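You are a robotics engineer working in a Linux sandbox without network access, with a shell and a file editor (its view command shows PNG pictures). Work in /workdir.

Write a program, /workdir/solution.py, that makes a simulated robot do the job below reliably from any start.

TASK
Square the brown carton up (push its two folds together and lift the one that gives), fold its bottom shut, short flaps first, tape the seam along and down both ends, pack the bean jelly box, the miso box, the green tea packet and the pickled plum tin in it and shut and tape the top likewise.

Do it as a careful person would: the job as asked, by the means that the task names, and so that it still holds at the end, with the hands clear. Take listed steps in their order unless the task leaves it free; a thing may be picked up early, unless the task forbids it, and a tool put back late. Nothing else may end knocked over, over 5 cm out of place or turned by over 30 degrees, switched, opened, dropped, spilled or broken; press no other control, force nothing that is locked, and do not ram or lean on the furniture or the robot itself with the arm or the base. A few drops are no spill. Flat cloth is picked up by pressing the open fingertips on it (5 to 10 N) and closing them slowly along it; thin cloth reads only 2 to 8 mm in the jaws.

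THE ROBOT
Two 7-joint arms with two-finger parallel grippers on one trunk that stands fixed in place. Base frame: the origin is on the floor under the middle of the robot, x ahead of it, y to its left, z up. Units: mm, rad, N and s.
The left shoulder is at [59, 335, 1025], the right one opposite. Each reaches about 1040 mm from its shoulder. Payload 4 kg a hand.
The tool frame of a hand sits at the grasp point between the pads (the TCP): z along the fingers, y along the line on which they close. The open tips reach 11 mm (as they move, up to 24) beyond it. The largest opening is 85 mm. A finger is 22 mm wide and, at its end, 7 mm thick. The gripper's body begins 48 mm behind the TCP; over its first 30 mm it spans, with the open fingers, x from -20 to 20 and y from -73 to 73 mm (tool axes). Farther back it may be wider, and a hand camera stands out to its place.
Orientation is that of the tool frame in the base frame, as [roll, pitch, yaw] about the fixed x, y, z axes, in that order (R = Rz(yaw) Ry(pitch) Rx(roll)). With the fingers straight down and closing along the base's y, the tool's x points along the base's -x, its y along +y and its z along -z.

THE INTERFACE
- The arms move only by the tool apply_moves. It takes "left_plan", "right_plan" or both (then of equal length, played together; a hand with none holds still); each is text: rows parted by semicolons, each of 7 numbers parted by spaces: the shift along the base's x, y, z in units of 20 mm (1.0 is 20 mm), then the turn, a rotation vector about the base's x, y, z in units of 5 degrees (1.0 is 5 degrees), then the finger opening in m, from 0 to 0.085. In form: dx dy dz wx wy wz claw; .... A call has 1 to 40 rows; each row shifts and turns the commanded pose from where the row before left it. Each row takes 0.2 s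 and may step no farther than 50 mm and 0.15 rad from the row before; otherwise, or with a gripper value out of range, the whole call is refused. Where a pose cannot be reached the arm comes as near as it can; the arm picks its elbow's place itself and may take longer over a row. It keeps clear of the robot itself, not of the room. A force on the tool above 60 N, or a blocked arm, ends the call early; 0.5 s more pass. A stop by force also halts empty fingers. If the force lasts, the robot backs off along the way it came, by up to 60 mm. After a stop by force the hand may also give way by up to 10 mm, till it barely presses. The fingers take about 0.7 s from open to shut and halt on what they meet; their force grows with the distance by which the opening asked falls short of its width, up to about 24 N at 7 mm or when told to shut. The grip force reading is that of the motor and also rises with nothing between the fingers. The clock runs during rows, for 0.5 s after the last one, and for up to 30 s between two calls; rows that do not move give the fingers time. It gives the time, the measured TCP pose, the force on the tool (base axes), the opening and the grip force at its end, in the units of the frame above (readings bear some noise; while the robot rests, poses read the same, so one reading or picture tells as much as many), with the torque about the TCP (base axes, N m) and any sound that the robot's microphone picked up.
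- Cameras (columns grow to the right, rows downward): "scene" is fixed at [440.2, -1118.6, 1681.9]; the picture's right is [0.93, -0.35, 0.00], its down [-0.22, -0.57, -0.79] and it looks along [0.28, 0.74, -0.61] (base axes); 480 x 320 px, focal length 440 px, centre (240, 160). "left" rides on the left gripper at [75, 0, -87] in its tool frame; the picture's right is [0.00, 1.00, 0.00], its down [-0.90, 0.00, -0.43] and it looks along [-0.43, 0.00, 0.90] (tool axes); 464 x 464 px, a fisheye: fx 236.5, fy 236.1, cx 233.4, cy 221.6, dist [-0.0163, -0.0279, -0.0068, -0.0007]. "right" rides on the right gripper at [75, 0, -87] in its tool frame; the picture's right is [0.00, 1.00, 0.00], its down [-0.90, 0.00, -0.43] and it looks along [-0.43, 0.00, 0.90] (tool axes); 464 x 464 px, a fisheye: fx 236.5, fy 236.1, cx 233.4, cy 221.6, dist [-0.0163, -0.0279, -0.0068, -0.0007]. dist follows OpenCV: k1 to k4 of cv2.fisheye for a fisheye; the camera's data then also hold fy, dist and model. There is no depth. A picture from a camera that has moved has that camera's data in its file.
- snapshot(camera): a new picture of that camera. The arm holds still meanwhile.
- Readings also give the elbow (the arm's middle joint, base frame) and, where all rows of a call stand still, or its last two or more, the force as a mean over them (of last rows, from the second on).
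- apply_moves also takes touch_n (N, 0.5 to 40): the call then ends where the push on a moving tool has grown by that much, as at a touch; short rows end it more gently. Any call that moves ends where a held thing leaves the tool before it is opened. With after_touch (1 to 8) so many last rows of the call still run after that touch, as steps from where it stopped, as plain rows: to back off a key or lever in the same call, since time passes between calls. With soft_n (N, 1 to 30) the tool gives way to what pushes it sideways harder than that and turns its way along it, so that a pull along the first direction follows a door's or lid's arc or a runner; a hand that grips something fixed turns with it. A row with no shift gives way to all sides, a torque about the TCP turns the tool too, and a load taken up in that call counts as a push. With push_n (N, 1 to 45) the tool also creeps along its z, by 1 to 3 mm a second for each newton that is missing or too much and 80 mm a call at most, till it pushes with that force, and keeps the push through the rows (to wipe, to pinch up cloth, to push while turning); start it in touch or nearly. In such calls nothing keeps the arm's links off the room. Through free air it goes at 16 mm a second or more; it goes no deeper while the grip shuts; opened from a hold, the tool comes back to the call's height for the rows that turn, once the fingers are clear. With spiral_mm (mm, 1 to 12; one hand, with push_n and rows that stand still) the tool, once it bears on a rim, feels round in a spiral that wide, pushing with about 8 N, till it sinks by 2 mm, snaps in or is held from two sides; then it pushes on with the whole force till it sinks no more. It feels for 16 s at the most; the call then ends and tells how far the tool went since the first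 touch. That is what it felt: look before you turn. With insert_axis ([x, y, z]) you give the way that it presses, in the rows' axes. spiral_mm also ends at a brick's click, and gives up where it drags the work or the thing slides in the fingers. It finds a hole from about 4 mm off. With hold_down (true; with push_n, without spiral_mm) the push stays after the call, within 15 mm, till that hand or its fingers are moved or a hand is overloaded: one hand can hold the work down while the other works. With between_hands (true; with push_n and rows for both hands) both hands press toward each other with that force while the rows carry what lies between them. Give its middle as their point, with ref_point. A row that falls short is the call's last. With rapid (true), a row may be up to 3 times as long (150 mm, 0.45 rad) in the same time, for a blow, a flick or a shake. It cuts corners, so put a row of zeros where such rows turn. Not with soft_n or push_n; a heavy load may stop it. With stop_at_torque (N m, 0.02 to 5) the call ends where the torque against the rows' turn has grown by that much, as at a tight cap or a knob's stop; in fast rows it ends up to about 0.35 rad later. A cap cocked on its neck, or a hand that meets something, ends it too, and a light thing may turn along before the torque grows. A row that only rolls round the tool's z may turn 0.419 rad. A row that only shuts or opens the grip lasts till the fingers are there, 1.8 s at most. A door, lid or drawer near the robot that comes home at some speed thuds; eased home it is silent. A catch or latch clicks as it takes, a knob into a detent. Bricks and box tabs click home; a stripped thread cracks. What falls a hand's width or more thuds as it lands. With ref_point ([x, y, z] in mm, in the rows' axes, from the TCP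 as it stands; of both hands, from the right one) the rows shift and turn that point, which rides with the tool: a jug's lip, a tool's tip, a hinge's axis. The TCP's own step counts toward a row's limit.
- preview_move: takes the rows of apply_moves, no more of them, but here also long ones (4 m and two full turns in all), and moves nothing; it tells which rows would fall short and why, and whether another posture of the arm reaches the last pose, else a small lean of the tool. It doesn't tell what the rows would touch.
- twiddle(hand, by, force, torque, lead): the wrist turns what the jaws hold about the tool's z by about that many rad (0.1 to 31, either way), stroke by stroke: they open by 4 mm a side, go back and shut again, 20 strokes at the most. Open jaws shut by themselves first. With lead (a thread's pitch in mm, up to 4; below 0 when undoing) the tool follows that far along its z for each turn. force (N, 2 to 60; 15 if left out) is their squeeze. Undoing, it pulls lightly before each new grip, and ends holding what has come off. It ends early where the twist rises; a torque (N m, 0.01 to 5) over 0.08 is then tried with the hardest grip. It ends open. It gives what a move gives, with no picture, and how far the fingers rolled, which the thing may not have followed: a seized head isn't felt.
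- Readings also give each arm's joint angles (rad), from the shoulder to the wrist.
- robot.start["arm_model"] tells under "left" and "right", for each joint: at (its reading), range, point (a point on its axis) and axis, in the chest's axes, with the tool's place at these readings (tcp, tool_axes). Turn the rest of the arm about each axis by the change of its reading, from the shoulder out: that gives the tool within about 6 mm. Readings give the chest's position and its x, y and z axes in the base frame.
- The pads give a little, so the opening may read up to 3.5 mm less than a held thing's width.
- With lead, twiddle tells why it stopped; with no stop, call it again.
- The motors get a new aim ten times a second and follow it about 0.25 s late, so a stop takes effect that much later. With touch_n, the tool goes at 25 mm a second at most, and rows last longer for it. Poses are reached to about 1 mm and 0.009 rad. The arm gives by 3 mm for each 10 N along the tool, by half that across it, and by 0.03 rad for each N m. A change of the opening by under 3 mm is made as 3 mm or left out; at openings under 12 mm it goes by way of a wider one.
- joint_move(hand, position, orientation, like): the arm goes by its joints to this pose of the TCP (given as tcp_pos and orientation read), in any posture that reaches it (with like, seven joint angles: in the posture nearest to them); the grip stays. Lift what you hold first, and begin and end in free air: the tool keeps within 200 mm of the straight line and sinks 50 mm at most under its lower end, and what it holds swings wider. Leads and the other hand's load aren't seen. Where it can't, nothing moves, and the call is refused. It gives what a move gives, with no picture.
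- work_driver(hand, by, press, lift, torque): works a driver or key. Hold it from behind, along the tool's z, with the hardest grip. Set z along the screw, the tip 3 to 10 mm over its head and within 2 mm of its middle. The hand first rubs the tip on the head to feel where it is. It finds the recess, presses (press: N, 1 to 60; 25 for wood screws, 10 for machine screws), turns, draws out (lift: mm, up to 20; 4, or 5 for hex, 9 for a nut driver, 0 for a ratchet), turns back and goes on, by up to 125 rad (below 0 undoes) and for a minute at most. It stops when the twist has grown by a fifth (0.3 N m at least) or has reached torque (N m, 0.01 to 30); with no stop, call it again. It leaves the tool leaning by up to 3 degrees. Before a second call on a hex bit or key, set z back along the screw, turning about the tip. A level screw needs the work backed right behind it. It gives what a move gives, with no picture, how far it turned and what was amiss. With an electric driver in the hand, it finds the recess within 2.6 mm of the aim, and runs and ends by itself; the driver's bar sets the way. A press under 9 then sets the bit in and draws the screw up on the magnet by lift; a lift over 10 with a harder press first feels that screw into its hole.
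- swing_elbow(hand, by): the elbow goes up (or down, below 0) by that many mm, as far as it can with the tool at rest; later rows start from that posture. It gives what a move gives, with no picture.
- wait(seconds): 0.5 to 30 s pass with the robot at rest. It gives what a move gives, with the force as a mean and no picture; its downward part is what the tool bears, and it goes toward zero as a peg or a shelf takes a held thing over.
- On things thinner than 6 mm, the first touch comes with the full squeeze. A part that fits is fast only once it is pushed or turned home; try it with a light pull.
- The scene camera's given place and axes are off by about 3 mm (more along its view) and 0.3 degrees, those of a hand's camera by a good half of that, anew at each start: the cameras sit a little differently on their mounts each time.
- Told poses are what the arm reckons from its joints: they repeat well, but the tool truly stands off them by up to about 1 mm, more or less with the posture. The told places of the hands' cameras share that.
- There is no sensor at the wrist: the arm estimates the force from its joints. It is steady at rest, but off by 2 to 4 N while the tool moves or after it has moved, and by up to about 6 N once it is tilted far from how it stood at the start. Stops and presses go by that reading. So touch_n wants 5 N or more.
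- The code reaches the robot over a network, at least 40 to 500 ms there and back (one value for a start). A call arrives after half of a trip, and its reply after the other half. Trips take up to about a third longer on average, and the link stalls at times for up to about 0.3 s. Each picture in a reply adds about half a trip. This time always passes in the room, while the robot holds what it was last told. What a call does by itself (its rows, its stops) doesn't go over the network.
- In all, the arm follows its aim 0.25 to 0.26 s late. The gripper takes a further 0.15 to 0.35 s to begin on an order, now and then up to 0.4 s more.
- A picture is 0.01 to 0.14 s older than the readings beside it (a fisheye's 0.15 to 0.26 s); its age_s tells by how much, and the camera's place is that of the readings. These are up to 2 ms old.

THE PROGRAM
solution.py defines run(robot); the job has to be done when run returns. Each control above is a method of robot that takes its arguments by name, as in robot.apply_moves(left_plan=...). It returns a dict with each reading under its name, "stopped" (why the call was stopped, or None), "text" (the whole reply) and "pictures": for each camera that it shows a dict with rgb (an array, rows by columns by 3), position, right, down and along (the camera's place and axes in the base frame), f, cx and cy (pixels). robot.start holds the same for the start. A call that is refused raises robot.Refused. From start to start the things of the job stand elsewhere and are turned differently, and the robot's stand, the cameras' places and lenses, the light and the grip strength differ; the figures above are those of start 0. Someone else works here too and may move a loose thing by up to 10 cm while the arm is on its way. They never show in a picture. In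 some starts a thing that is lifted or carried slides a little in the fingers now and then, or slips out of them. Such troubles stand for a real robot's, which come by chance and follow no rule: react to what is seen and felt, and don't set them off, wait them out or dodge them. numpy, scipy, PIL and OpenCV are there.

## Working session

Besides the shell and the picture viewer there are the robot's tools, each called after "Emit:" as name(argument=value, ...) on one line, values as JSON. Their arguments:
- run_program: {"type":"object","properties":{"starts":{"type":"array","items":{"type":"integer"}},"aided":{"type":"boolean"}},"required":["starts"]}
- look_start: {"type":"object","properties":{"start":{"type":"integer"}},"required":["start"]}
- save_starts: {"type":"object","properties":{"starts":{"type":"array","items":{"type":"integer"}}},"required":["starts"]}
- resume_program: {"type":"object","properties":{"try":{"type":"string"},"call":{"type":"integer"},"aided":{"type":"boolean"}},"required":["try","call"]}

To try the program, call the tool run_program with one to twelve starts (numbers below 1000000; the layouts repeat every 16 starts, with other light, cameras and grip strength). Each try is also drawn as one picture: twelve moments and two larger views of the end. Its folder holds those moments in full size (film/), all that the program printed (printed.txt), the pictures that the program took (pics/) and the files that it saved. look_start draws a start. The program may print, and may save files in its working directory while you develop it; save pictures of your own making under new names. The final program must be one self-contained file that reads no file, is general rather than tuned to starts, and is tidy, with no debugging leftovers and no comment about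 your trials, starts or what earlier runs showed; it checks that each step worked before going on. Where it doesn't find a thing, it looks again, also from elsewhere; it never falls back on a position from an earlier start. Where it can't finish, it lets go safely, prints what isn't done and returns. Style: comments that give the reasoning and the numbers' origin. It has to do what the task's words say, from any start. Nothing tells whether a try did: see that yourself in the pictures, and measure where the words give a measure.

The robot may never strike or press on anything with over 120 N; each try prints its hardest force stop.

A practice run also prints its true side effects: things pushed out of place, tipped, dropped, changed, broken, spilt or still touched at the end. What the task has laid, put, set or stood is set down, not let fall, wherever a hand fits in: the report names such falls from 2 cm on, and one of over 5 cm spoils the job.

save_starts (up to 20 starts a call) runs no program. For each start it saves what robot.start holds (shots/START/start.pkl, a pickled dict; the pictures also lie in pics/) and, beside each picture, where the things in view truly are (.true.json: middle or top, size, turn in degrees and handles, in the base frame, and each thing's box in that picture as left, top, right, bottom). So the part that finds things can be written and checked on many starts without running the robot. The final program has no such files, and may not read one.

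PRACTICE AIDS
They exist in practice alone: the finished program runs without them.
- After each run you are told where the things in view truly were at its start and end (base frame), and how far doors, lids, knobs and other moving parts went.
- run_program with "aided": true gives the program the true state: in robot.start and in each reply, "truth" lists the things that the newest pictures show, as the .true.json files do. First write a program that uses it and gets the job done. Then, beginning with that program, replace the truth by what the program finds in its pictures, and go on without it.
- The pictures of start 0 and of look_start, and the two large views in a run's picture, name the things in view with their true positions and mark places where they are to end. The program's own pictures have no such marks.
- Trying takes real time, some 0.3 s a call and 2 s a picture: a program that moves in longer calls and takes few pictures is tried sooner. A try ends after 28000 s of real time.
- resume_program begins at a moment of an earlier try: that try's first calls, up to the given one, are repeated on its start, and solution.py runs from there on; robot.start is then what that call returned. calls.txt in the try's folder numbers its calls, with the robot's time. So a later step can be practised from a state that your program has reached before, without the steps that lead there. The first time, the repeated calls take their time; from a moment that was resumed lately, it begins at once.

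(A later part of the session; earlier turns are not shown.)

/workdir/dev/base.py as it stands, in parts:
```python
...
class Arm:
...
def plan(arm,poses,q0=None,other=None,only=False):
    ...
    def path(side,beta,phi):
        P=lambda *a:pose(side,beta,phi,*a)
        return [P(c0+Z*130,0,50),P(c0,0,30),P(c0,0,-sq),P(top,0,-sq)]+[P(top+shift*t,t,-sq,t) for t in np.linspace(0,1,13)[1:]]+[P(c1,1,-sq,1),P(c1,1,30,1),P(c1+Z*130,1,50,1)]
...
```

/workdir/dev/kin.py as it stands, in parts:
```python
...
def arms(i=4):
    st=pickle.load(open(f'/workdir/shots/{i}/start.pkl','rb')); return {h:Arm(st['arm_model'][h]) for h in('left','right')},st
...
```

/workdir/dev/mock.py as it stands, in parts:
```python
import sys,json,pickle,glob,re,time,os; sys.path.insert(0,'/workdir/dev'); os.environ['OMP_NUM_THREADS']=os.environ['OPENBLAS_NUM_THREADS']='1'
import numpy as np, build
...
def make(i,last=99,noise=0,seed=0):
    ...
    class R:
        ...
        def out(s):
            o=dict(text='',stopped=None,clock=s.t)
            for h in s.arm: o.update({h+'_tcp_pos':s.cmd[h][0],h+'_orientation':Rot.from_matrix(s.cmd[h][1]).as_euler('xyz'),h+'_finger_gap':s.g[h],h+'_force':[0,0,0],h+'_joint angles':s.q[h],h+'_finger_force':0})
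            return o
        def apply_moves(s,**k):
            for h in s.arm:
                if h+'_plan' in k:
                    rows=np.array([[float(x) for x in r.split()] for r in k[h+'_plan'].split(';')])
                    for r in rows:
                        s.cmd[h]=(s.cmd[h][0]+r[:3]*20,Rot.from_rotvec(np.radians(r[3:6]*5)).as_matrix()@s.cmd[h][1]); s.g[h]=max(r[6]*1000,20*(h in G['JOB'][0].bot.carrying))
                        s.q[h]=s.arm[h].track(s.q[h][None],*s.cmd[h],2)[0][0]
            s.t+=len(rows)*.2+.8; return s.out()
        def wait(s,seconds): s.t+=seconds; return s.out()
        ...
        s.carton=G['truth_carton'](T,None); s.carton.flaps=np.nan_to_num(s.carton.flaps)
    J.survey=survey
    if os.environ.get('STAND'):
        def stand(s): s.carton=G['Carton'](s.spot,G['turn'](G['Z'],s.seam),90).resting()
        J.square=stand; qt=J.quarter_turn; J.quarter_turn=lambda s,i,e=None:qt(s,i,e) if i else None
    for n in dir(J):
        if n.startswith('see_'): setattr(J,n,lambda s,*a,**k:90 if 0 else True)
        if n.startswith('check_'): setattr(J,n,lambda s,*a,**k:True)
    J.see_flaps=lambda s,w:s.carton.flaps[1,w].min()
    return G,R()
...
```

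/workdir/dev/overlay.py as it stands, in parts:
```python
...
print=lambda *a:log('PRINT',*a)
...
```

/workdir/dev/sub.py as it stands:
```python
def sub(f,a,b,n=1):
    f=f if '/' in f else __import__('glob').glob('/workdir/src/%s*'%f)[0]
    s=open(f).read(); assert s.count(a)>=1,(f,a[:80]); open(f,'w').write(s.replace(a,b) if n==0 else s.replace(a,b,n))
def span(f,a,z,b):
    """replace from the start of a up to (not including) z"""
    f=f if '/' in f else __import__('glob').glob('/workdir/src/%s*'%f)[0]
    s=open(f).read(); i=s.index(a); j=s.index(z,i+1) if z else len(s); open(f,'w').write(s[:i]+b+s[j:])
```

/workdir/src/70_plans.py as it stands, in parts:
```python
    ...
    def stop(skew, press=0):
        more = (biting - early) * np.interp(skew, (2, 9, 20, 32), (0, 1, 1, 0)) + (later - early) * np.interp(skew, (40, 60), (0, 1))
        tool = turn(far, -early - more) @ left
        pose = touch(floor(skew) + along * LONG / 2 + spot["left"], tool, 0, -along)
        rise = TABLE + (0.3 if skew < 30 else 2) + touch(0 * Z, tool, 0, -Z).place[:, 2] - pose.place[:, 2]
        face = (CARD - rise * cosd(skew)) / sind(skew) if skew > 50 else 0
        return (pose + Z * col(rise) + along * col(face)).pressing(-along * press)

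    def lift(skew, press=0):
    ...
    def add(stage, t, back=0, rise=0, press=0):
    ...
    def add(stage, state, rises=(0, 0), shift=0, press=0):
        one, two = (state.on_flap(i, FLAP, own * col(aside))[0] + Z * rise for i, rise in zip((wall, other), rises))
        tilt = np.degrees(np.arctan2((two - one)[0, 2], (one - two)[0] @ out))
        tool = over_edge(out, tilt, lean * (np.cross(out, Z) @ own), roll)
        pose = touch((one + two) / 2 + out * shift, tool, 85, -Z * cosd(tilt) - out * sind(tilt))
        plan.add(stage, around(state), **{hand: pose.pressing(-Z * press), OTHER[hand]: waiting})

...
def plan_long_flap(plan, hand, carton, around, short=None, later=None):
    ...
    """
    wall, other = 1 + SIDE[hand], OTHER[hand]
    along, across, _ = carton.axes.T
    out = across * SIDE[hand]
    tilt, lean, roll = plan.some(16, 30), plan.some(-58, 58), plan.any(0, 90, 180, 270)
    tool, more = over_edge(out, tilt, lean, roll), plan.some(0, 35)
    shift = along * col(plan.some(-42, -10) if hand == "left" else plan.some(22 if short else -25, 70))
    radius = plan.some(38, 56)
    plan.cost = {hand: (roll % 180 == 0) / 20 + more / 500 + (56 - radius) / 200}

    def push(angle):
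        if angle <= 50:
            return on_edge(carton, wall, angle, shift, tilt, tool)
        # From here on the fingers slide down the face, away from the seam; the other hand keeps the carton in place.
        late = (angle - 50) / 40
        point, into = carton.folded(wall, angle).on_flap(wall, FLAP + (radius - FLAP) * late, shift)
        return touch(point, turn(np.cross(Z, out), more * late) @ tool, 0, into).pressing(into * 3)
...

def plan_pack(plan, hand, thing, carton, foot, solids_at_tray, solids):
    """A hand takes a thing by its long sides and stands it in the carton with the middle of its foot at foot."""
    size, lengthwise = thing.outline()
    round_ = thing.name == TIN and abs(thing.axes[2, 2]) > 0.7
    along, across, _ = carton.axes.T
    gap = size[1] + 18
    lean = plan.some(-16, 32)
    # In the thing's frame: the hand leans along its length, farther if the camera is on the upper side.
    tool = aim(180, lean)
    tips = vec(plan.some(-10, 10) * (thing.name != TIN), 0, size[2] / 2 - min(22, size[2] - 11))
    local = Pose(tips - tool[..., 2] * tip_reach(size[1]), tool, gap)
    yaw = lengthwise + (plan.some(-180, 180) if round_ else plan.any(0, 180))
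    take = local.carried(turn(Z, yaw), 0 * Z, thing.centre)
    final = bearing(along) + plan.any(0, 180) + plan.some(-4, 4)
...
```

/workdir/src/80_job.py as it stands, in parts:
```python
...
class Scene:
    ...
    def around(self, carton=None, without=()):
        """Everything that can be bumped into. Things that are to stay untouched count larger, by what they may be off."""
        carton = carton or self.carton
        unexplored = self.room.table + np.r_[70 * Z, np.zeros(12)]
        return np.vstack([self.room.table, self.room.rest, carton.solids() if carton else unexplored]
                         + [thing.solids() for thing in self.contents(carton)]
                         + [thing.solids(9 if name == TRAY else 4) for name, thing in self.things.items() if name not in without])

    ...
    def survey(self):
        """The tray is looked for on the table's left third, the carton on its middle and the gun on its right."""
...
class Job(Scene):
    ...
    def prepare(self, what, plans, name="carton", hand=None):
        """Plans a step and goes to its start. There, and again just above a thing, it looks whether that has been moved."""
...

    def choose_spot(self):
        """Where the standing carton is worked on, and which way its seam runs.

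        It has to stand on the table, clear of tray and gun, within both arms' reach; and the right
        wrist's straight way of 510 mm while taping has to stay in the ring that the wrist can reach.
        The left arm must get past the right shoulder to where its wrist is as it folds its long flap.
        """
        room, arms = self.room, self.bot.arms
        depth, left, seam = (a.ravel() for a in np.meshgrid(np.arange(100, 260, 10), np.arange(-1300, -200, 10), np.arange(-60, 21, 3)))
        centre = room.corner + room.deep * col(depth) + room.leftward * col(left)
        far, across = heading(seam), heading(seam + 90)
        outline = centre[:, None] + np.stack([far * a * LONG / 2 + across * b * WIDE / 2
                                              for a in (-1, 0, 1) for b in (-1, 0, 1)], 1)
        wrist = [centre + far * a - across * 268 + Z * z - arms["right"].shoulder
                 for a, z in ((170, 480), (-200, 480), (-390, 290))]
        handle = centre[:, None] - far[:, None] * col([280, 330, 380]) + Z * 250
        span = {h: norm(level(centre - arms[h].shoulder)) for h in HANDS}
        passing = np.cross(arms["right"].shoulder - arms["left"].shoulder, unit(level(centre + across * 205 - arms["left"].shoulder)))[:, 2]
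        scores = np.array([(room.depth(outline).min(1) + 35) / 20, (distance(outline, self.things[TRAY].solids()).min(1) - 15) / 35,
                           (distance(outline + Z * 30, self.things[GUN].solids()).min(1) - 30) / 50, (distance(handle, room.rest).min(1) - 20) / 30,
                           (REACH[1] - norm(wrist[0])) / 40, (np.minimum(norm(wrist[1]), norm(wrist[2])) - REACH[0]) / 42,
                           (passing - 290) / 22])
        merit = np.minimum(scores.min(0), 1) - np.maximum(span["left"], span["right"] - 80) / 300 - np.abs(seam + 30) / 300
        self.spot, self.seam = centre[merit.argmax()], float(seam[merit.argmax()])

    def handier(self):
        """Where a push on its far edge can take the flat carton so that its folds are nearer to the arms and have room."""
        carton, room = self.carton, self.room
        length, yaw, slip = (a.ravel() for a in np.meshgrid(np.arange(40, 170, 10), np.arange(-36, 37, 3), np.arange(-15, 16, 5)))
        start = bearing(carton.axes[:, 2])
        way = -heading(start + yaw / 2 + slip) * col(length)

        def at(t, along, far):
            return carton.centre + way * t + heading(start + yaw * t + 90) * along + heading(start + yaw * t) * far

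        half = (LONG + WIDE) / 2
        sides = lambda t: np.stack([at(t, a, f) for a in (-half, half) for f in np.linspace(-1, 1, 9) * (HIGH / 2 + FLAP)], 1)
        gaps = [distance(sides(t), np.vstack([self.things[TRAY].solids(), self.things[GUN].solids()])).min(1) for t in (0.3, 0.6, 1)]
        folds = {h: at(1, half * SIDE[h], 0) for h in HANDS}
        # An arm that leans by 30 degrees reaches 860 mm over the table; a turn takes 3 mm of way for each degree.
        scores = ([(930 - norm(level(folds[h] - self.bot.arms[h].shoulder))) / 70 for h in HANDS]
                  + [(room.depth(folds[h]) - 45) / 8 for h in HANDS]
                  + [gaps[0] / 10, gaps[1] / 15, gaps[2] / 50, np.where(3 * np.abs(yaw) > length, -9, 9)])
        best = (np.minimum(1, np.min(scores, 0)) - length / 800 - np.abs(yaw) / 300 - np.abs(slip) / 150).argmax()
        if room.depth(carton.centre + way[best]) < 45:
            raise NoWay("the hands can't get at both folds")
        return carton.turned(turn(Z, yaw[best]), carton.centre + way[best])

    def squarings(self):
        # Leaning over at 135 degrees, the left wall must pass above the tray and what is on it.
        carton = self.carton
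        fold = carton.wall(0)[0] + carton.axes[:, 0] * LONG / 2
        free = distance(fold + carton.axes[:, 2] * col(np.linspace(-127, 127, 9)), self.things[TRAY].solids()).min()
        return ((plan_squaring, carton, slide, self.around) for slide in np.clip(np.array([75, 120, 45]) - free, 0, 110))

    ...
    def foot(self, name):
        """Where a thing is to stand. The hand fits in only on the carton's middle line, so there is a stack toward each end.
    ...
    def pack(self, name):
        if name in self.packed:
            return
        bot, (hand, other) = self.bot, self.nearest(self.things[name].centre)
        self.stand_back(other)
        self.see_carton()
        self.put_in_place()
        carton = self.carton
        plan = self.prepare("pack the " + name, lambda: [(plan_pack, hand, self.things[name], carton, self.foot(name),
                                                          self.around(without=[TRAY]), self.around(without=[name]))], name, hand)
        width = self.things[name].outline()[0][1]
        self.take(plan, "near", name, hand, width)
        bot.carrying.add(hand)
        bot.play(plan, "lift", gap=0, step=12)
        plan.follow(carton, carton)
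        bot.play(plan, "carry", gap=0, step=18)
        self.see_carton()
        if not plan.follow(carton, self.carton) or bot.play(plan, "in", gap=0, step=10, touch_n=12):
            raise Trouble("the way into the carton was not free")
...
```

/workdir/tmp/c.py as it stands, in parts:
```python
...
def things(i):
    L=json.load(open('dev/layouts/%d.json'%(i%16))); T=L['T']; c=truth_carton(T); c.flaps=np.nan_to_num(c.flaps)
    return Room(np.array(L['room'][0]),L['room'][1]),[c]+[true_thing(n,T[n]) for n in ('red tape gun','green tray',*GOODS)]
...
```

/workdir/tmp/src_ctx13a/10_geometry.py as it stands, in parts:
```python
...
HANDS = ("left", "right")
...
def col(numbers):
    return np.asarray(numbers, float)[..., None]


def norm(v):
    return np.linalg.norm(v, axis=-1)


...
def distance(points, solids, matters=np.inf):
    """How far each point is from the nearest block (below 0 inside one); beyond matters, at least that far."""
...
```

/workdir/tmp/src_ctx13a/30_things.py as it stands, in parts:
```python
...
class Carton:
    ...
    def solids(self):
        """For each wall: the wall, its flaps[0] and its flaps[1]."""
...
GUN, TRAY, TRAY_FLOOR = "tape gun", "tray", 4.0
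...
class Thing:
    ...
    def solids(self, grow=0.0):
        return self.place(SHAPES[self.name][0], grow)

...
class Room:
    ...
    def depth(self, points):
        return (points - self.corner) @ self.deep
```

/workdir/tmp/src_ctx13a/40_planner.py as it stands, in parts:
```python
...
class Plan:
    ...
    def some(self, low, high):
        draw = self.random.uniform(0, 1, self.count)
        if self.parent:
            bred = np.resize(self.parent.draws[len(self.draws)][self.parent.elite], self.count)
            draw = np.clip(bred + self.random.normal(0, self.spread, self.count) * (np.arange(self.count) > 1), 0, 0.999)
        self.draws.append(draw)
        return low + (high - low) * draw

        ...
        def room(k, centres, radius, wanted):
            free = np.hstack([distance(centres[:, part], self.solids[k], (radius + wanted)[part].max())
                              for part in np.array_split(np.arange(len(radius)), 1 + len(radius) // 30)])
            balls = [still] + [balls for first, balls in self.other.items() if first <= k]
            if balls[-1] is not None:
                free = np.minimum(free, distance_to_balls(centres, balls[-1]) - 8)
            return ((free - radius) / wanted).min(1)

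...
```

View /workdir/tmp/m.png

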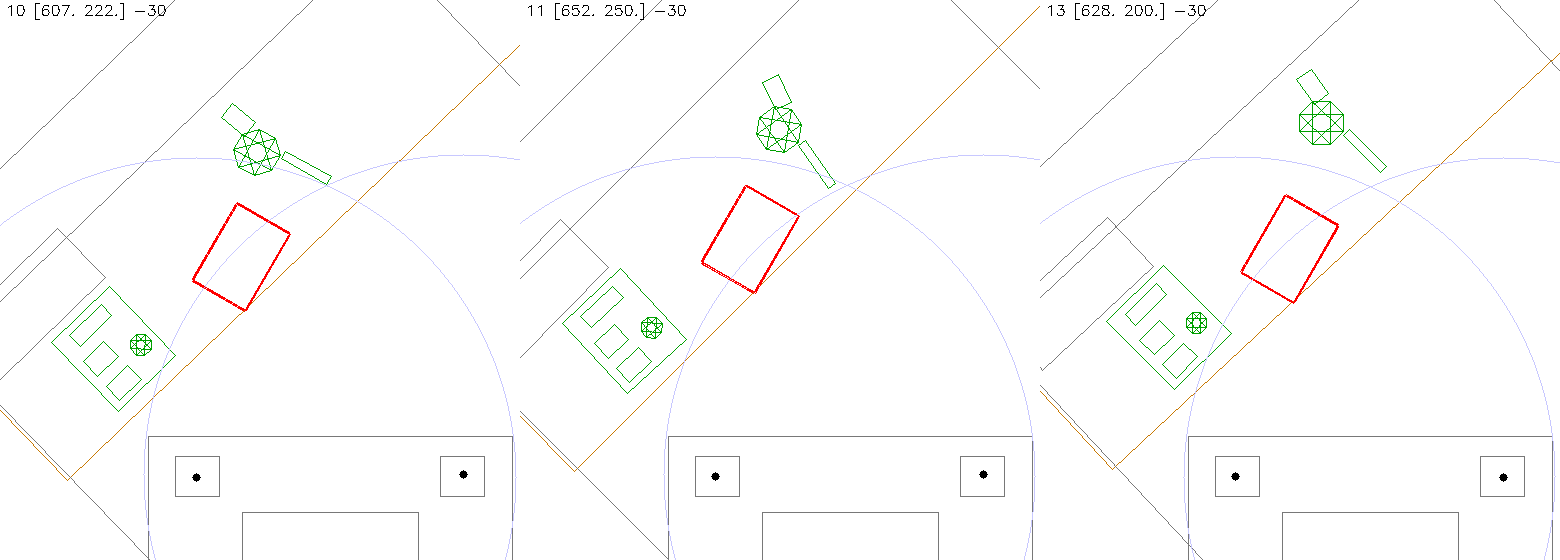

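```bash
cd /workdir; python3 - <<'EOF'
import sys; sys.path.insert(0,'/workdir/dev')
from sub import *
sub('/workdir/dev/mock.py',"s.t+=len(rows)*.2+.8; return s.out()","s.t+=len(rows)*.2+.8; o=s.out(); o['text']='heard: snap' if getattr(G['JOB'][0].bot,'tag','')=='cut' else 'heard: rip' if G['JOB'][0].grip else ''; return o")
sub('/workdir/dev/mock.py',"    J.see_flaps=","    J.check_there=lambda s,h,slack:slack!=3\n    J.see_flaps=")
EOF
time python3 dev/spots.py a "[(11,None,0,0,1,5),(11,625,265,-30,1,5),(11,635,245,-39,1,5),(11,625,280,-21,1,5),(11,650,265,-18,1,5),(11,610,280,-36,1,5)]"; cat tmp/a.txt
```

```text
11  652  250 -30 s1 | fs0.57* fs1.00 fl0.80*  | r 0.89 0.62 0.65 0.47 0.96 0.51 | 0.58 0.54 0.59 (61s)
        0.57 l reach start0 ; 0.57 l still fold6 link7 ; 0.84 l fold12 [   0    0 -165] s13
11  625  265 -30 s1 | fs0.93 fs1.00 fl0.96*  | r 1.00 0.53 0.29 0.86 0.59 0.75 | 0.25 0.73 0.83 (41s)
11  635  245 -39 s1 | fs1.00 fs1.00 fl0.92*  | r 1.00 0.49 0.70 0.44 1.00 1.00 | 0.30 0.63 0.87 (50s)
11  625  280 -21 s1 | fs0.76 fs1.00 fl0.90*  | r 1.00 0.92 0.47 0.68 0.26 0.87 | 0.48 0.67 1.00 (47s)
11  650  265 -18 s1 |  a short flap would not fold |  (15s)
        0.01 l reach start0 ; 0.63 l fold12 [  58   34 -152] s13
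        0.01 l reach start0 ; 0.07 l fold11 [   0    0 -130] s13 ; 0.94 l still start0 link4
11  610  280 -36 s1 | fs1.00 fs1.00 fl0.99*  | r 0.80 0.56 0.58 0.23 0.70 0.91 | 0.13 0.78 0.64 (27s)
real	2m15.388s
user	3m58.491s
sys	0m1.050s
```

```bash
cd /workdir; cat > tmp/spotsc.py <<'EOF'
import sys,os,inspect,textwrap; sys.path.insert(0,'/workdir/dev'); os.environ['STAND']='1'
from mock import *
src=open('/workdir/src/80_job.py').read(); i=src.index('    def choose_spot'); j=src.index('    def handier')
code=textwrap.dedent(src[i:j])+'    return centre,seam,scores,merit\n'
for i in eval(sys.argv[1]):
    G,r=make(i,99); job=G['Job'](r); job.survey(); exec(code,G); c,s,sc,m=G['choose_spot'](job)
    print(i,'best',job.spot[:2].round(),job.seam,np.round(sc[:,m.argmax()],2).tolist(),round(m.max(),2))
    for x,y,a in eval(sys.argv[2]):
        k=(np.linalg.norm(c[:,:2]-(x,y),axis=1)+abs(s-a)*10).argmin(); print('   ',c[k,:2].round(),s[k],np.round(sc[:,k],2).tolist(),round(m[k],2))
EOF
python3 tmp/spotsc.py "[11]" "[(625,265,-30),(635,245,-39),(610,280,-36),(630,255,-36)]"; time python3 dev/spots.py a "[(11,625,265,-30,2),(11,635,245,-39,2),(11,630,255,-36,2),(11,None,0,0,2)]"; cat tmp/a.txt
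```

```text
11 best [652. 250.] -30.0 [1.7, 4.13, 1.44, 6.67, 1.06, 7.46, 17.0] -1.49
    [631. 271.] -30 [1.7, 3.27, 2.04, 6.21, 1.3, 7.81, 16.85] -1.49
    [645. 257.] -39 [2.45, 4.07, 1.52, 8.13, 2.2, 8.49, 17.06] -1.52
    [616. 285.] -36 [2.19, 2.84, 2.33, 7.13, 2.14, 8.49, 16.83] -1.52
    [638. 264.] -36 [2.19, 3.7, 1.75, 7.43, 1.93, 8.27, 16.99] -1.51
11  625  265 -30 s2 | fs0.82 fs1.00 fl0.83 fl1.00 st1.00 tt1.00 ts0.89  | r 0.96 0.54 0.02 0.65 0.98 0.83 | 1.00 0.00 0.33 (29s)
11  635  245 -39 s2 | fs0.84 fs1.00 fl0.92* fl1.00 st1.00 tt1.00 ts0.52  | r 1.00 0.54 0.61 0.35 1.00 0.94 | 0.23 0.63 0.73 (74s)
        0.52 apart down52 link0-[   0    0 -250] ; 0.62 r down58 link7 s9
11  630  255 -36 s2 | fs0.79 fs1.00 fl0.95* fl1.00 st1.00 tt1.00 ts0.50  | r 0.93 0.53 0.67 0.48 1.00 1.00 | 0.27 0.70 0.84 (54s)
        0.50 r down51 link7 s9 ; 0.50 apart round42 link0-[   0    0 -250]
11  652  250 -30 s2 | fs0.71* fs0.34* fl0.88* fl1.00 st1.00 tt1.00 ts0.99  | r 1.00 0.54 0.00 0.42 0.68 0.56 | 0.57 0.54 0.93 (41s)
        -1.13 l fold9 [ -7 -25 -27] s13 ; -0.73 l still edge2 link5 ; 0.22 l reach start0
        0.34 r reach leave12 ; 0.35 r fold11 [   0    0 -102] s13 ; 0.54 r ease leave12[ 1.1  1.2  0.8  0.5 -0.6  1.2 -2.8]
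real	1m55.742s
user	3m15.204s
sys	0m0.824s
```

```bash
cd /workdir; cat > tmp/e6.py <<'EOF'
import sys; sys.path.insert(0,'/workdir/dev')
from sub import *
sub('80','''        merit = np.minimum(scores.min(0), 1) - np.maximum(span["left"], span["right"] - 80) / 300 - np.abs(seam + 30) / 300
''','''        merit = (np.minimum(scores.min(0), 1) - np.maximum(span["left"], span["right"] - 80) / 300
                 - np.maximum(np.minimum(*span.values()), 560) / 1500 - np.abs(seam + 30) / 300)
''')
sub('70','''    plan.cost = {hand: (roll % 180 == 0) / 20 + more / 500 + (56 - radius) / 200}''','''    plan.cost = {hand: (roll % 180 == 0) / 20 + more / 500 + (56 - radius) / 200 - tilt / 100 * bool(short)}''')
sub('70','def plan_pack(plan, hand, thing, carton, foot, solids_at_tray, solids):','def plan_pack(plan, hand, thing, spare, carton, foot, solids_at_tray, solids):')
sub('70','''    """A hand takes a thing by its long sides and stands it in the carton with the middle of its foot at foot."""''','''    """A hand that opens spare mm wider than a thing takes it by its long sides and stands it in the carton, on foot."""''')
sub('70','gap = size[1] + 18','gap = size[1] + spare')
sub('80','''        plan = self.prepare("pack the " + name, lambda: [(plan_pack, hand, self.things[name], carton, self.foot(name),
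                                                          self.around(without=[TRAY]), self.around(without=[name]))], name, hand)''',
'''        plan = self.prepare("pack the " + name, lambda: [
            (plan_pack, hand, self.things[name], spare, carton, self.foot(name), self.around(without=[TRAY]), self.around(without=[name]))
            for spare in (18, 12)], name, hand)''')
EOF
python3 tmp/e6.py; sed -n 1,112p src/70_plans.py; awk -v a=2 -v b=2 '/^==/{k=$2} k>=a&&k<=b' runs/067_start406/log.txt | sed -E 's/[0-9.>-]*>[0-9.>-]*//g' | cut -c1-200 | head -24
```

```text
# ---------------------------------------------------------------------------------------
# The ways of doing each step. around(carton) gives all the blocks with the carton like that.
# ---------------------------------------------------------------------------------------

CAMERA, SIGHT = np.array([75.0, 0.0, -87.0]), vec(-sind(10), 0, cosd(10))    # in the tool frame


def plan_look(plan, bot, hand, target, solids, gap, away=(380, 480), azimuth=None, lean=(20, 55)):
    """A pose from which the hand's camera sees a point, by default from the hand's own side.

    The fingers hide the picture's lower part, so the target is put 15 degrees above its middle.
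    """
    if azimuth is None:
        home = bearing(bot.arms[hand].shoulder - target)
        azimuth = sorted((home, home - SIDE[hand] * 70))
    tool, away = aim(plan.some(*azimuth), plan.some(*lean), plan.some(-180, 180)), plan.some(*away)
    plan.add("look", solids, **{hand: Pose(target - tool @ SIGHT * col(away) - tool @ CAMERA, tool, gap)})


def plan_slide(plan, hand, carton, goal, around):
    """Two open tips push the flat carton's far edge till it lies at goal.

    They straddle the line on which the table's friction acts. That passes the carton's middle
    by the square of its mean radius (120 mm), times the turn (in rad) for each mm of the way.
    """
    gap = 80
    along, _, far = carton.axes.T
    way, yaw = goal.centre - carton.centre, wrap(bearing(goal.axes[:, 2]) - bearing(far))
    mean = turn(Z, yaw / 2) @ carton.axes
    aside = 120 ** 2 * np.radians(yaw) / norm(way) + (HIGH / 2 + FLAP) * (way @ mean[:, 0]) / (way @ mean[:, 2])
    tool = turn(along, plan.some(-30, 30)) @ frame(-Z, along * col(plan.any(-1, 1)))
    pose = touch(level(carton.centre + far * (HIGH / 2 + FLAP) + along * np.clip(aside, -125, 125)), tool, gap, -far)
    pose = pose + Z * col(TABLE + 1.5 + touch(0 * Z, tool, gap, -Z).place[:, 2] - pose.place[:, 2])
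    pose = pose + far * col(np.maximum(0, 9 * dot(tool[..., 2], far)))      # leaning over it, they meet its upper layer first
    plan.cost = {hand: np.abs(dot(tool[..., 2], far)) / 3}
    plan.add("start", around(carton), **{hand: pose + far * 15 + Z * 110})
    plan.add("hover", around(carton), **{hand: pose + far * 15 + Z * 30})
    plan.add("down", around(carton), **{hand: pose + far * 15})
    for t in np.linspace(0, 1, 5):
        state = carton.turned(turn(Z, yaw * t), carton.centre + way * t)
        end = pose.carried(turn(Z, yaw * t), carton.centre, state.centre)
        plan.add("push", around(state), **{hand: end})
    plan.result = goal
    plan.add("leave", around(goal), **{hand: end + goal.axes[:, 2] * 12})
    plan.add("leave", around(goal), **{hand: end + goal.axes[:, 2] * 12 + Z * 130})


def plan_squaring(plan, carton, slide, around):
    """The left hand backs the left fold, the right hand pushes the right fold and lifts it.

    Flat, the right fold's hinge lies 5.4 mm above the left one's, and this is the push's only
    lever: so the left tips bear as low as they can, and a right tip's edge just above that hinge.
    The creases spring back by 49 degrees, so the carton is taken past square to its limit of 135.
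    Meanwhile it slides to the right by slide mm, as it then leans out over the left fold.
    """
    gap = 36
    along, _, far = carton.axes.T
    rising = lambda skew: Z * sind(skew) - along * cosd(skew)
    floor = lambda skew: carton.wall(0)[0] - along * np.interp(skew, (25, 75), (0, slide))

    def state(skew):
        return carton.but(skew=skew, centre=floor(skew) + rising(skew) * WIDE / 2)

    tilt = {h: plan.some(-58, 58) for h in HANDS}
    spot = {h: far * col(plan.some(-32, 32)) for h in HANDS}
    roll = plan.any(0, 90, 180, 270)
    left = turn(along, tilt["left"]) @ frame(-Z, along) @ turn(Z, roll)
    # The left fingers lean away from the fold as far as they can with their leading edge at its hinge's height. Once
    # that edge has got a hold they lean much more, lifting the fold a little: else the upper layer would bear on their face.
    early = np.degrees(CARD / np.where(roll % 180, TIP_WIDTH, 2 * TIP_THICK))
    finger, biting, later = plan.any(-1, 1), plan.some(26, 36), plan.some(20, 45)
    right = turn(along, tilt["right"]) @ frame(-Z, -along * col(finger))
    plan.cost = {h: np.abs(tilt[h]) / 250 + norm(spot[h]) / 300 + (36 - biting) / 80 * (h == "left") for h in HANDS}

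    def stop(skew, press=0):
        more = (biting - early) * np.interp(skew, (2, 9, 20, 32), (0, 1, 1, 0)) + (later - early) * np.interp(skew, (40, 60), (0, 1))
        tool = turn(far, -early - more) @ left
        pose = touch(floor(skew) + along * LONG / 2 + spot["left"], tool, 0, -along)
        rise = TABLE + (0.3 if skew < 30 else 2) + touch(0 * Z, tool, 0, -Z).place[:, 2] - pose.place[:, 2]
        face = (CARD - rise * cosd(skew)) / sind(skew) if skew > 50 else 0
        return (pose + Z * col(rise) + along * col(face)).pressing(-along * press)

    def lift(skew, press=0):
        # From 45 degrees on, the outer finger slips down the wall till the inner one bears on the top.
        tool = turn(far, np.interp(skew, (40, 45, 90, 135), (15, 50, 45, 22.5))) @ right
        point = floor(skew) - along * LONG / 2 + spot["right"]
        if skew <= 40:
            point, into = point + rising(skew) * WIDE + Z * 0.7, along
        else:
            into = along * sind(skew) + Z * cosd(skew)
            point = point + rising(skew) * (WIDE - np.interp(skew, (45, 90, 135), (10, 22.3, 18.2))) - into * CARD
        way = along if skew < 80 else -rising(skew)
        return touch(point, tool, gap, into, finger).pressing(way * press)

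    flat = around(carton)
    plan.add("start", flat, left=stop(2) + along * 10 + Z * 110, right=lift(2) - along * 10 + Z * 110)
    plan.add("hover", flat, left=stop(2) + along * 10 + Z * 30, right=lift(2) - along * 10 + Z * 30)
    plan.add("down", flat, left=stop(2) + along * 10 + Z * 8, right=lift(2) - along * 10 + Z * 8)
    plan.add("low", flat, left=stop(2) + along * 10, right=lift(2) - along * 10)
    plan.add("squeeze", flat, left=stop(2, 14), right=lift(2, 14))
    for stage, steps in (("crack", ((4, 14), (6, 14), (9, 14), (12, 14), (16, 13), (20, 12), (25, 10), (32, 8), (40, 6))),
                         ("raise", ((45, 3), (52, 2), (60, 2), (68, 2), (76, 2)))):
        for skew, press in steps:
            plan.add(stage, around(state(skew)), left=stop(skew, press), right=lift(skew, press))
    for skew, press in ((84, 3), (91, 9), (97, 15)):
        plan.add("raise", around(state(skew)), left=stop(skew), right=lift(skew, press))
    # Pressed down by its corner, the carton stays put without the left hand.
    away = stop(97).back(60) + along * 25 + Z * 30
    plan.add("let go", around(state(97)), left=away)
    plan.add("let go", around(state(97)), left=away + Z * 130)
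== 2 square the carton  call 0  t=0
 PLAN FAIL square the carton ['', '', '']
      why: -0.34 l low5 [-7 -3  8] s30 ; 0.68 r ease raise18[-0.9  1.6 -1.7  1.3  0.8  1.2  2.7]
      why: -0.29 l low5 [7 3 8] s30 ; -0.23 l ease raise20[-0.1  1.3 -0.7  1.2 -0.1  0.4  3.2]
      why: -0.46 l raise25 [  7 -55 -63] s14 ; -0.17 l ease let go29[-0.1  1.2 -0.7  0.8  0.   1.1  3.1] ; 0.93 r ease raise18[-1.   1.6 -1.7  1.5  0.9  1.1  2.6]
 plan slide the carton =0.83  2s ['r az176 ln18']
    4    37 hover     R e[0 0 0] F[-1  1 -2] g80  
    5    39 down      R e[ 0 -1  0] F[-2 -1 -2] g80  
    6    44 push      R e[0 0 0] F[ 0 -1 -1] g80  
   carton moved [10. -0. -1.] 2deg skew 2.0
 PLAN FAIL square the carton ['', '', '']
      why: -1.43 l low5 [7 3 8] s30 ; 0.49 l ease let go29[-0.2  0.9 -0.8  1.6  0.1  0.6  2.8]
      why: -1.38 l low5 [-7 -3  8] s30
      why: -1.42 l low5 [-7 -3  8] s30
FAILED 2 square the carton call 8 NoWay("the hands can't get at both folds") 
PRINT As I went to square the carton: the hands can't get at both folds.
== 2 square the carton  call 8  t=61 AGAIN
 PLAN FAIL square the carton ['', '', '']
      why: -1.46 l low5 [7 3 8] s30 ; 0.56 l ease let go29[-0.3  1.  -0.9  1.6  0.2  0.6  2.8]
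      why: -1.45 l low5 [-7 -3  8] s30
      why: -1.45 l low5 [-7  3  8] s30 ; 0.84 l ease let go33[-0.2  0.7 -0.8  1.5  0.2  0.8  2.6]
FAILED 2 square the carton call 9 NoWay("the hands can't get at both folds") 
PRINT As I went to square the carton: the hands can't get at both folds.
== 2 square the carton  call 9  t=75 AGAIN
```

```bash
cd /workdir; time python3 dev/mock.py all 2
```

```text
 0 spot [ 611. -116.  740.] -42.0  | == END call 17 t=68 {'rip': 0, 'snap': 0} (20s)
 1 spot [611. -85. 740.] -39.0  | == END call 18 t=72 {'rip': 0, 'snap': 0} (8s)
 2 spot [ 610.3 -119.   740. ] -42.0  | == END call 18 t=72 {'rip': 0, 'snap': 0} (5s)
 3 spot [ 366.7 -573.   740. ] -21.0 SLID | == END call 35 t=124 {'rip': 0, 'snap': 0} (24s)
 4 spot [608.5 -13.  740. ] -30.0  | == END call 20 t=78 {'rip': 0, 'snap': 0} (6s)
 5 spot [ 605.2 -130.   740. ] -45.0 SLID | == END call 28 t=100 {'rip': 0, 'snap': 0} (29s)
 6 spot [ 610. -140.  740.] -45.0 2:square=0.50 SLID | == END call 24 t=86 {'rip': 0, 'snap': 0} (43s)
 7 spot [ 613.3 -109.   740. ] -42.0  | == END call 18 t=71 {'rip': 0, 'snap': 0} (15s)
 8 spot [ 355.9 -508.8  740. ] -12.0 SLID SLID | == END call 31 t=106 {'rip': 0, 'snap': 0} (31s)
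 9 spot [ 597. -156.  740.] -57.0  | == END call 19 t=76 {'rip': 0, 'snap': 0} (3s)
10 spot [607.2 221.9 740. ] -30.0  | == END call 15 t=61 {'rip': 0, 'snap': 0} (21s)
11 spot [616.5 284.9 740. ] -30.0  | == END call 15 t=61 {'rip': 0, 'snap': 0} (10s)
12 spot [ 366.  -575.4  740. ] -21.0 SLID | == END call 26 t=94 {'rip': 0, 'snap': 0} (13s)
13 spot [607.1 222.2 740. ] -30.0  | == END call 15 t=61 {'rip': 0, 'snap': 0} (11s)
14 spot [ 612. -130.  740.] -45.0  | == END call 20 t=78 {'rip': 0, 'snap': 0} (2s)
15 spot [ 601.5 -149.8  740. ] -57.0  | == END call 20 t=78 {'rip': 0, 'snap': 0} (2s)
real	2m3.367s
user	3m59.285s
sys	0m1.881s
```

```bash
cd /workdir; cat > tmp/e7.py <<'EOF'
import sys; sys.path.insert(0,'/workdir/dev')
from sub import *
sub('80','''                 - np.maximum(np.minimum(*span.values()), 560) / 1500 - np.abs(seam + 30) / 300)''','''                 - np.maximum(span["left"] - 560, 0) * (span["left"] < span["right"] - 150) / 1500 - np.abs(seam + 30) / 300)''')
EOF
python3 tmp/e7.py; cat > tmp/flatmap.py <<'EOF'
import sys,os,textwrap; sys.path.insert(0,'/workdir/dev')
from mock import *
import cv2
src=open('/workdir/src/80_job.py').read(); i=src.index('    def handier'); j=src.index('    def squarings')
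code=textwrap.dedent(src[i:j]).replace('    if room.depth(carton.centre + way[best])','    print(length[best],yaw[best],slip[best],np.round(np.array(scores)[:,best],2).tolist())\n    if room.depth(carton.centre + way[best])')
ims=[]
for i in eval(sys.argv[1]):
    G,r=make(i,99); job=G['Job'](r); job.survey(); G['print']=print; exec(code,G)
    im=np.full((400,520,3),255,np.uint8); P=lambda p:(int(220-p[1]*.35),int(380-p[0]*.35))
    def draw(sol,c):
        for q in G['corners'](sol): cv2.polylines(im,[cv2.convexHull(np.array([P(p) for p in q]))],True,c,1)
    draw(job.room.table,(0,120,200)); draw(job.room.rest,(120,120,120))
    for t in job.things.values(): draw(t.solids(),(0,160,0))
    draw(job.carton.solids(),(0,0,255))
    try: draw(G['handier'](job).solids(),(255,0,0))
    except Exception as e: print(e)
    for h in G['HANDS']: cv2.circle(im,P(job.bot.arms[h].shoulder),4,(0,0,0),-1); cv2.circle(im,P(job.bot.arms[h].shoulder),int(860*.35),(255,200,200),1)
    cv2.putText(im,'%d'%i,(5,15),0,.5,(0,0,0)); ims.append(im)
cv2.imwrite('/workdir/tmp/m.png',np.vstack([np.hstack(ims[:3]),np.hstack(ims[3:])]))
EOF
python3 tmp/flatmap.py "[6,5,0,7,10,13]"; grep -A3 "PLAN FAIL\|plan square" tmp/mock6.txt tmp/mock5.txt | sed -E 's/[0-9.>-]*>[0-9.>-]*//g' | cut -c1-170
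```

```text
110 9 10 [4.87, 6.36, 1.56, 1.31, 1.96, 1.58, 0.76, 9.0]
110 -9 10 [4.33, 5.75, 7.53, 7.51, 2.18, 2.12, 1.01, 9.0]
140 15 15 [4.67, 6.27, 4.17, 1.8, 2.0, 2.37, 0.97, 9.0]
40 0 0 [3.73, 4.97, 12.46, 13.27, 6.08, 4.13, 1.21, 9.0]
110 -18 0 [8.2, 2.66, 1.75, 1.73, 1.56, 1.97, 1.01, 9.0]
50 0 5 [6.74, 1.16, 11.62, 13.24, 4.64, 3.18, 0.99, 9.0]
tmp/mock6.txt: PLAN FAIL square the carton ['', '', '']
tmp/mock6.txt-      why: -0.33 l low5 [-7 -3  8] s29 ; 0.92 r ease raise18[-1.1  1.5 -1.5  1.6  0.9  0.8  2.6]
tmp/mock6.txt-      why: -0.28 l low5 [7 3 8] s29 ; -0.25 l ease raise20[-0.   1.3 -0.7  1.2 -0.1  0.4  3.2]
tmp/mock6.txt-      why: -0.46 l raise25 [  7 -55 -63] s14 ; -0.17 l ease let go29[-0.1  1.2 -0.7  0.8  0.   1.1  3.1] ; 0.80 r ease raise18[-1.   1.5 -1.6  1.5  0.8  1. 
--
tmp/mock6.txt: plan square the carton =0.50    21s ['l az90 ln42', 'r az-90 ln41']
tmp/mock6.txt-      why: 0.50 l raise20 [  7 -40 -45] s29
tmp/mock6.txt-PRINT The carton is packed, and taped shut at both ends.
tmp/mock6.txt-== END call 24 t=86 {'rip': 0, 'snap': 0}
--
tmp/mock5.txt: PLAN FAIL square the carton ['', '', '']
tmp/mock5.txt-      why: -1.45 l low5 [-7  3  8] s29 ; -0.03 l ease crack9[-0.   1.2 -0.5  1.1 -0.3  1.   3.1] ; 0.59 l reach back40
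tmp/mock5.txt-      why: -1.39 l low5 [ 7 -3  8] s29 ; 0.41 l reach back40 ; 0.89 r raise16 [ 7 21 18] s20
tmp/mock5.txt-      why: -1.37 l low5 [ 7 -3  8] s29 ; 0.52 l reach start0 ; 1.00 r raise18 [-7 21  7] s20
--
tmp/mock5.txt: plan square the carton =0.84  6s ['l az113 ln36', 'r az-91 ln41']
tmp/mock5.txt-PRINT The carton is packed, and taped shut at both ends.
tmp/mock5.txt-== END call 28 t=100 {'rip': 0, 'snap': 0}
```

View /workdir/tmp/m.png

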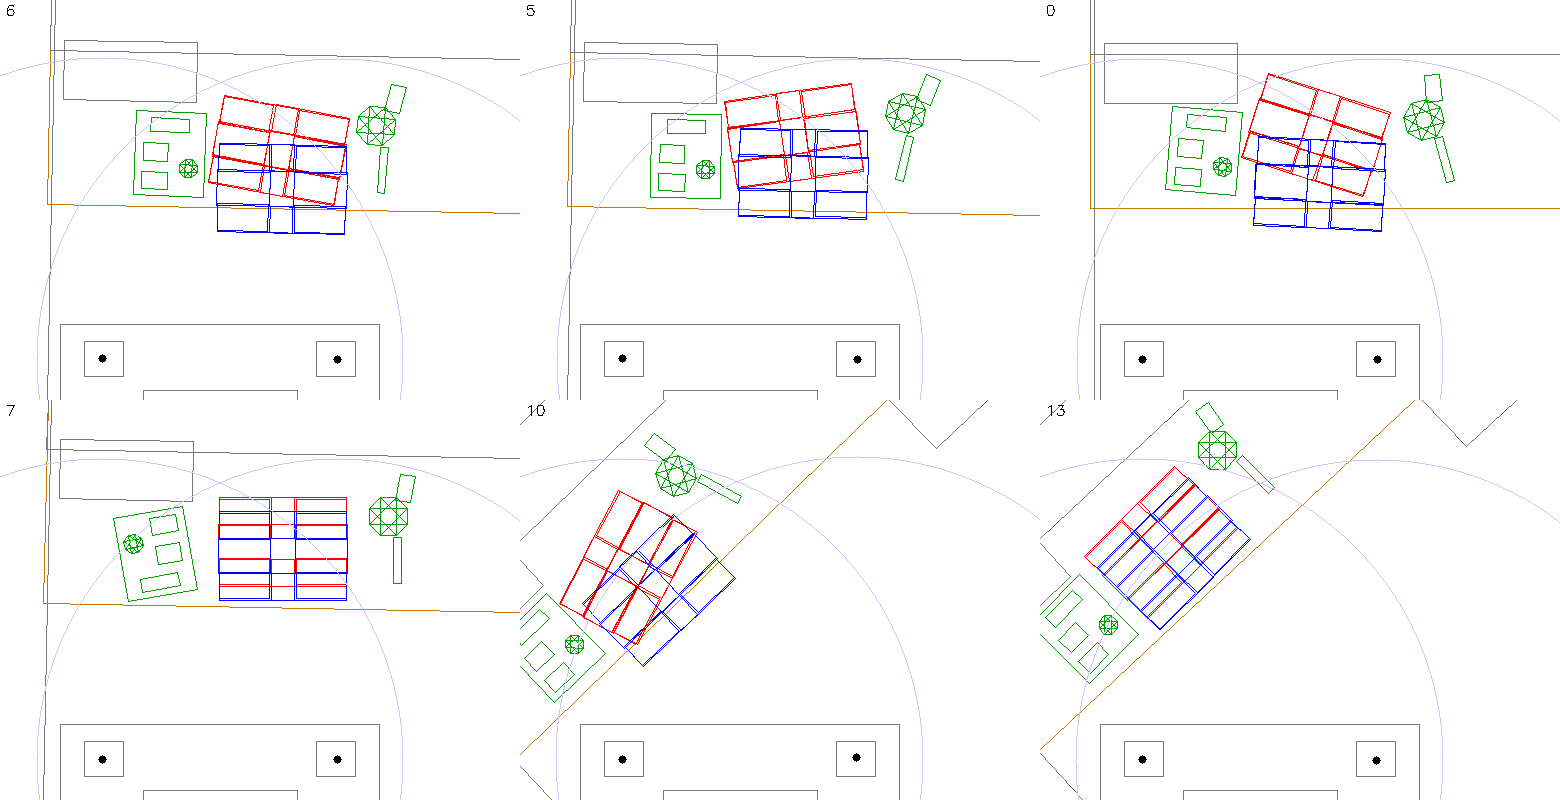

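```bash
cd /workdir; cat > tmp/e8.py <<'EOF'
import sys; sys.path.insert(0,'/workdir/dev')
from sub import *
span('70','    plan.add("start", flat, left=stop(2) + along * 10','    plan.add("squeeze", flat','''    for stage, height in (("start", 110), ("hover", 30), ("down", 8), ("low", 0)):
        plan.add(stage, flat, left=stop(2) + along * col(beside) + Z * height, right=lift(2) - along * 10 + Z * height)
''')
sub('70','''    plan.cost = {h: np.abs(tilt[h]) / 250 + norm(spot[h]) / 300 + (36 - biting) / 80 * (h == "left") for h in HANDS}
''','''    beside = plan.some(5, 10)   # how far from the fold the left tips go down; the tray may be near
    plan.cost = {h: np.abs(tilt[h]) / 250 + norm(spot[h]) / 300 + ((36 - biting) / 80 + (10 - beside) / 30) * (h == "left") for h in HANDS}
''')
sub('80','''        gaps = [distance(sides(t), np.vstack([self.things[TRAY].solids(), self.things[GUN].solids()])).min(1) for t in (0.3, 0.6, 1)]
''','''        beside = np.vstack([self.things[TRAY].solids(), self.things[GUN].solids()])
        gaps = [distance(sides(t), beside).min(1) for t in (0.3, 0.6, 1)]
''')
sub('80','''                  + [gaps[0] / 10, gaps[1] / 15, gaps[2] / 50, np.where''','''                  + [(distance(folds[h], beside) - 20) / 40 for h in HANDS]
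                  + [gaps[0] / 10, gaps[1] / 15, gaps[2] / 28, np.where''')
EOF
python3 tmp/e8.py; python3 tmp/flatmap.py "[6,5,0,3,8,12]"; time python3 dev/mock.py 6,5,0,3,8,12,10,13 2
```

```text
80 21 15 [4.81, 5.34, 0.84, 10.21, 0.89, 1.46, 2.51, 1.92, 1.0, 9.0]
110 6 5 [4.81, 5.05, 1.71, 13.66, 1.03, 1.83, 1.21, 1.27, 1.02, 9.0]
100 27 15 [4.57, 5.13, 4.5, 11.78, 1.05, 1.97, 2.77, 2.69, 1.12, 9.0]
80 24 0 [1.08, 7.04, 1.68, 9.35, 1.03, 3.07, 3.94, 3.02, 1.44, 9.0]
70 21 0 [1.19, 8.13, 9.54, 7.58, 1.01, 2.38, 2.15, 2.21, 1.57, 9.0]
110 18 0 [1.01, 8.3, 8.28, 2.05, 1.09, 2.47, 3.36, 3.42, 2.01, 9.0]
 6 spot [ 610. -140.  740.] -45.0  | FAILED 2 square the carton call 1 NoWay('no way to slide the carton')  (19s)
      PLAN FAIL slide the carton ['-1.11>-1.11>-1.11']
           why: -1.11 r still push7 link7
 5 spot [ 605.2 -130.   740. ] -45.0 SLID | == END call 29 t=103 {'rip': 0, 'snap': 0} (20s)
 0 spot [ 611. -116.  740.] -42.0  | == END call 17 t=68 {'rip': 0, 'snap': 0} (19s)
 3 spot [ 366.7 -573.   740. ] -21.0 SLID | == END call 26 t=94 {'rip': 0, 'snap': 0} (19s)
 8 spot [ 355.9 -508.8  740. ] -12.0 SLID | == END call 30 t=106 {'rip': 0, 'snap': 0} (50s)
12 spot [ 366.  -575.4  740. ] -21.0 SLID | == END call 29 t=104 {'rip': 0, 'snap': 0} (14s)
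10 spot [607.2 221.9 740. ] -30.0  | == END call 16 t=64 {'rip': 0, 'snap': 0} (26s)
13 spot [607.1 222.2 740. ] -30.0  | == END call 15 t=61 {'rip': 0, 'snap': 0} (16s)
real	1m37.134s
user	3m0.876s
sys	0m1.013s
```

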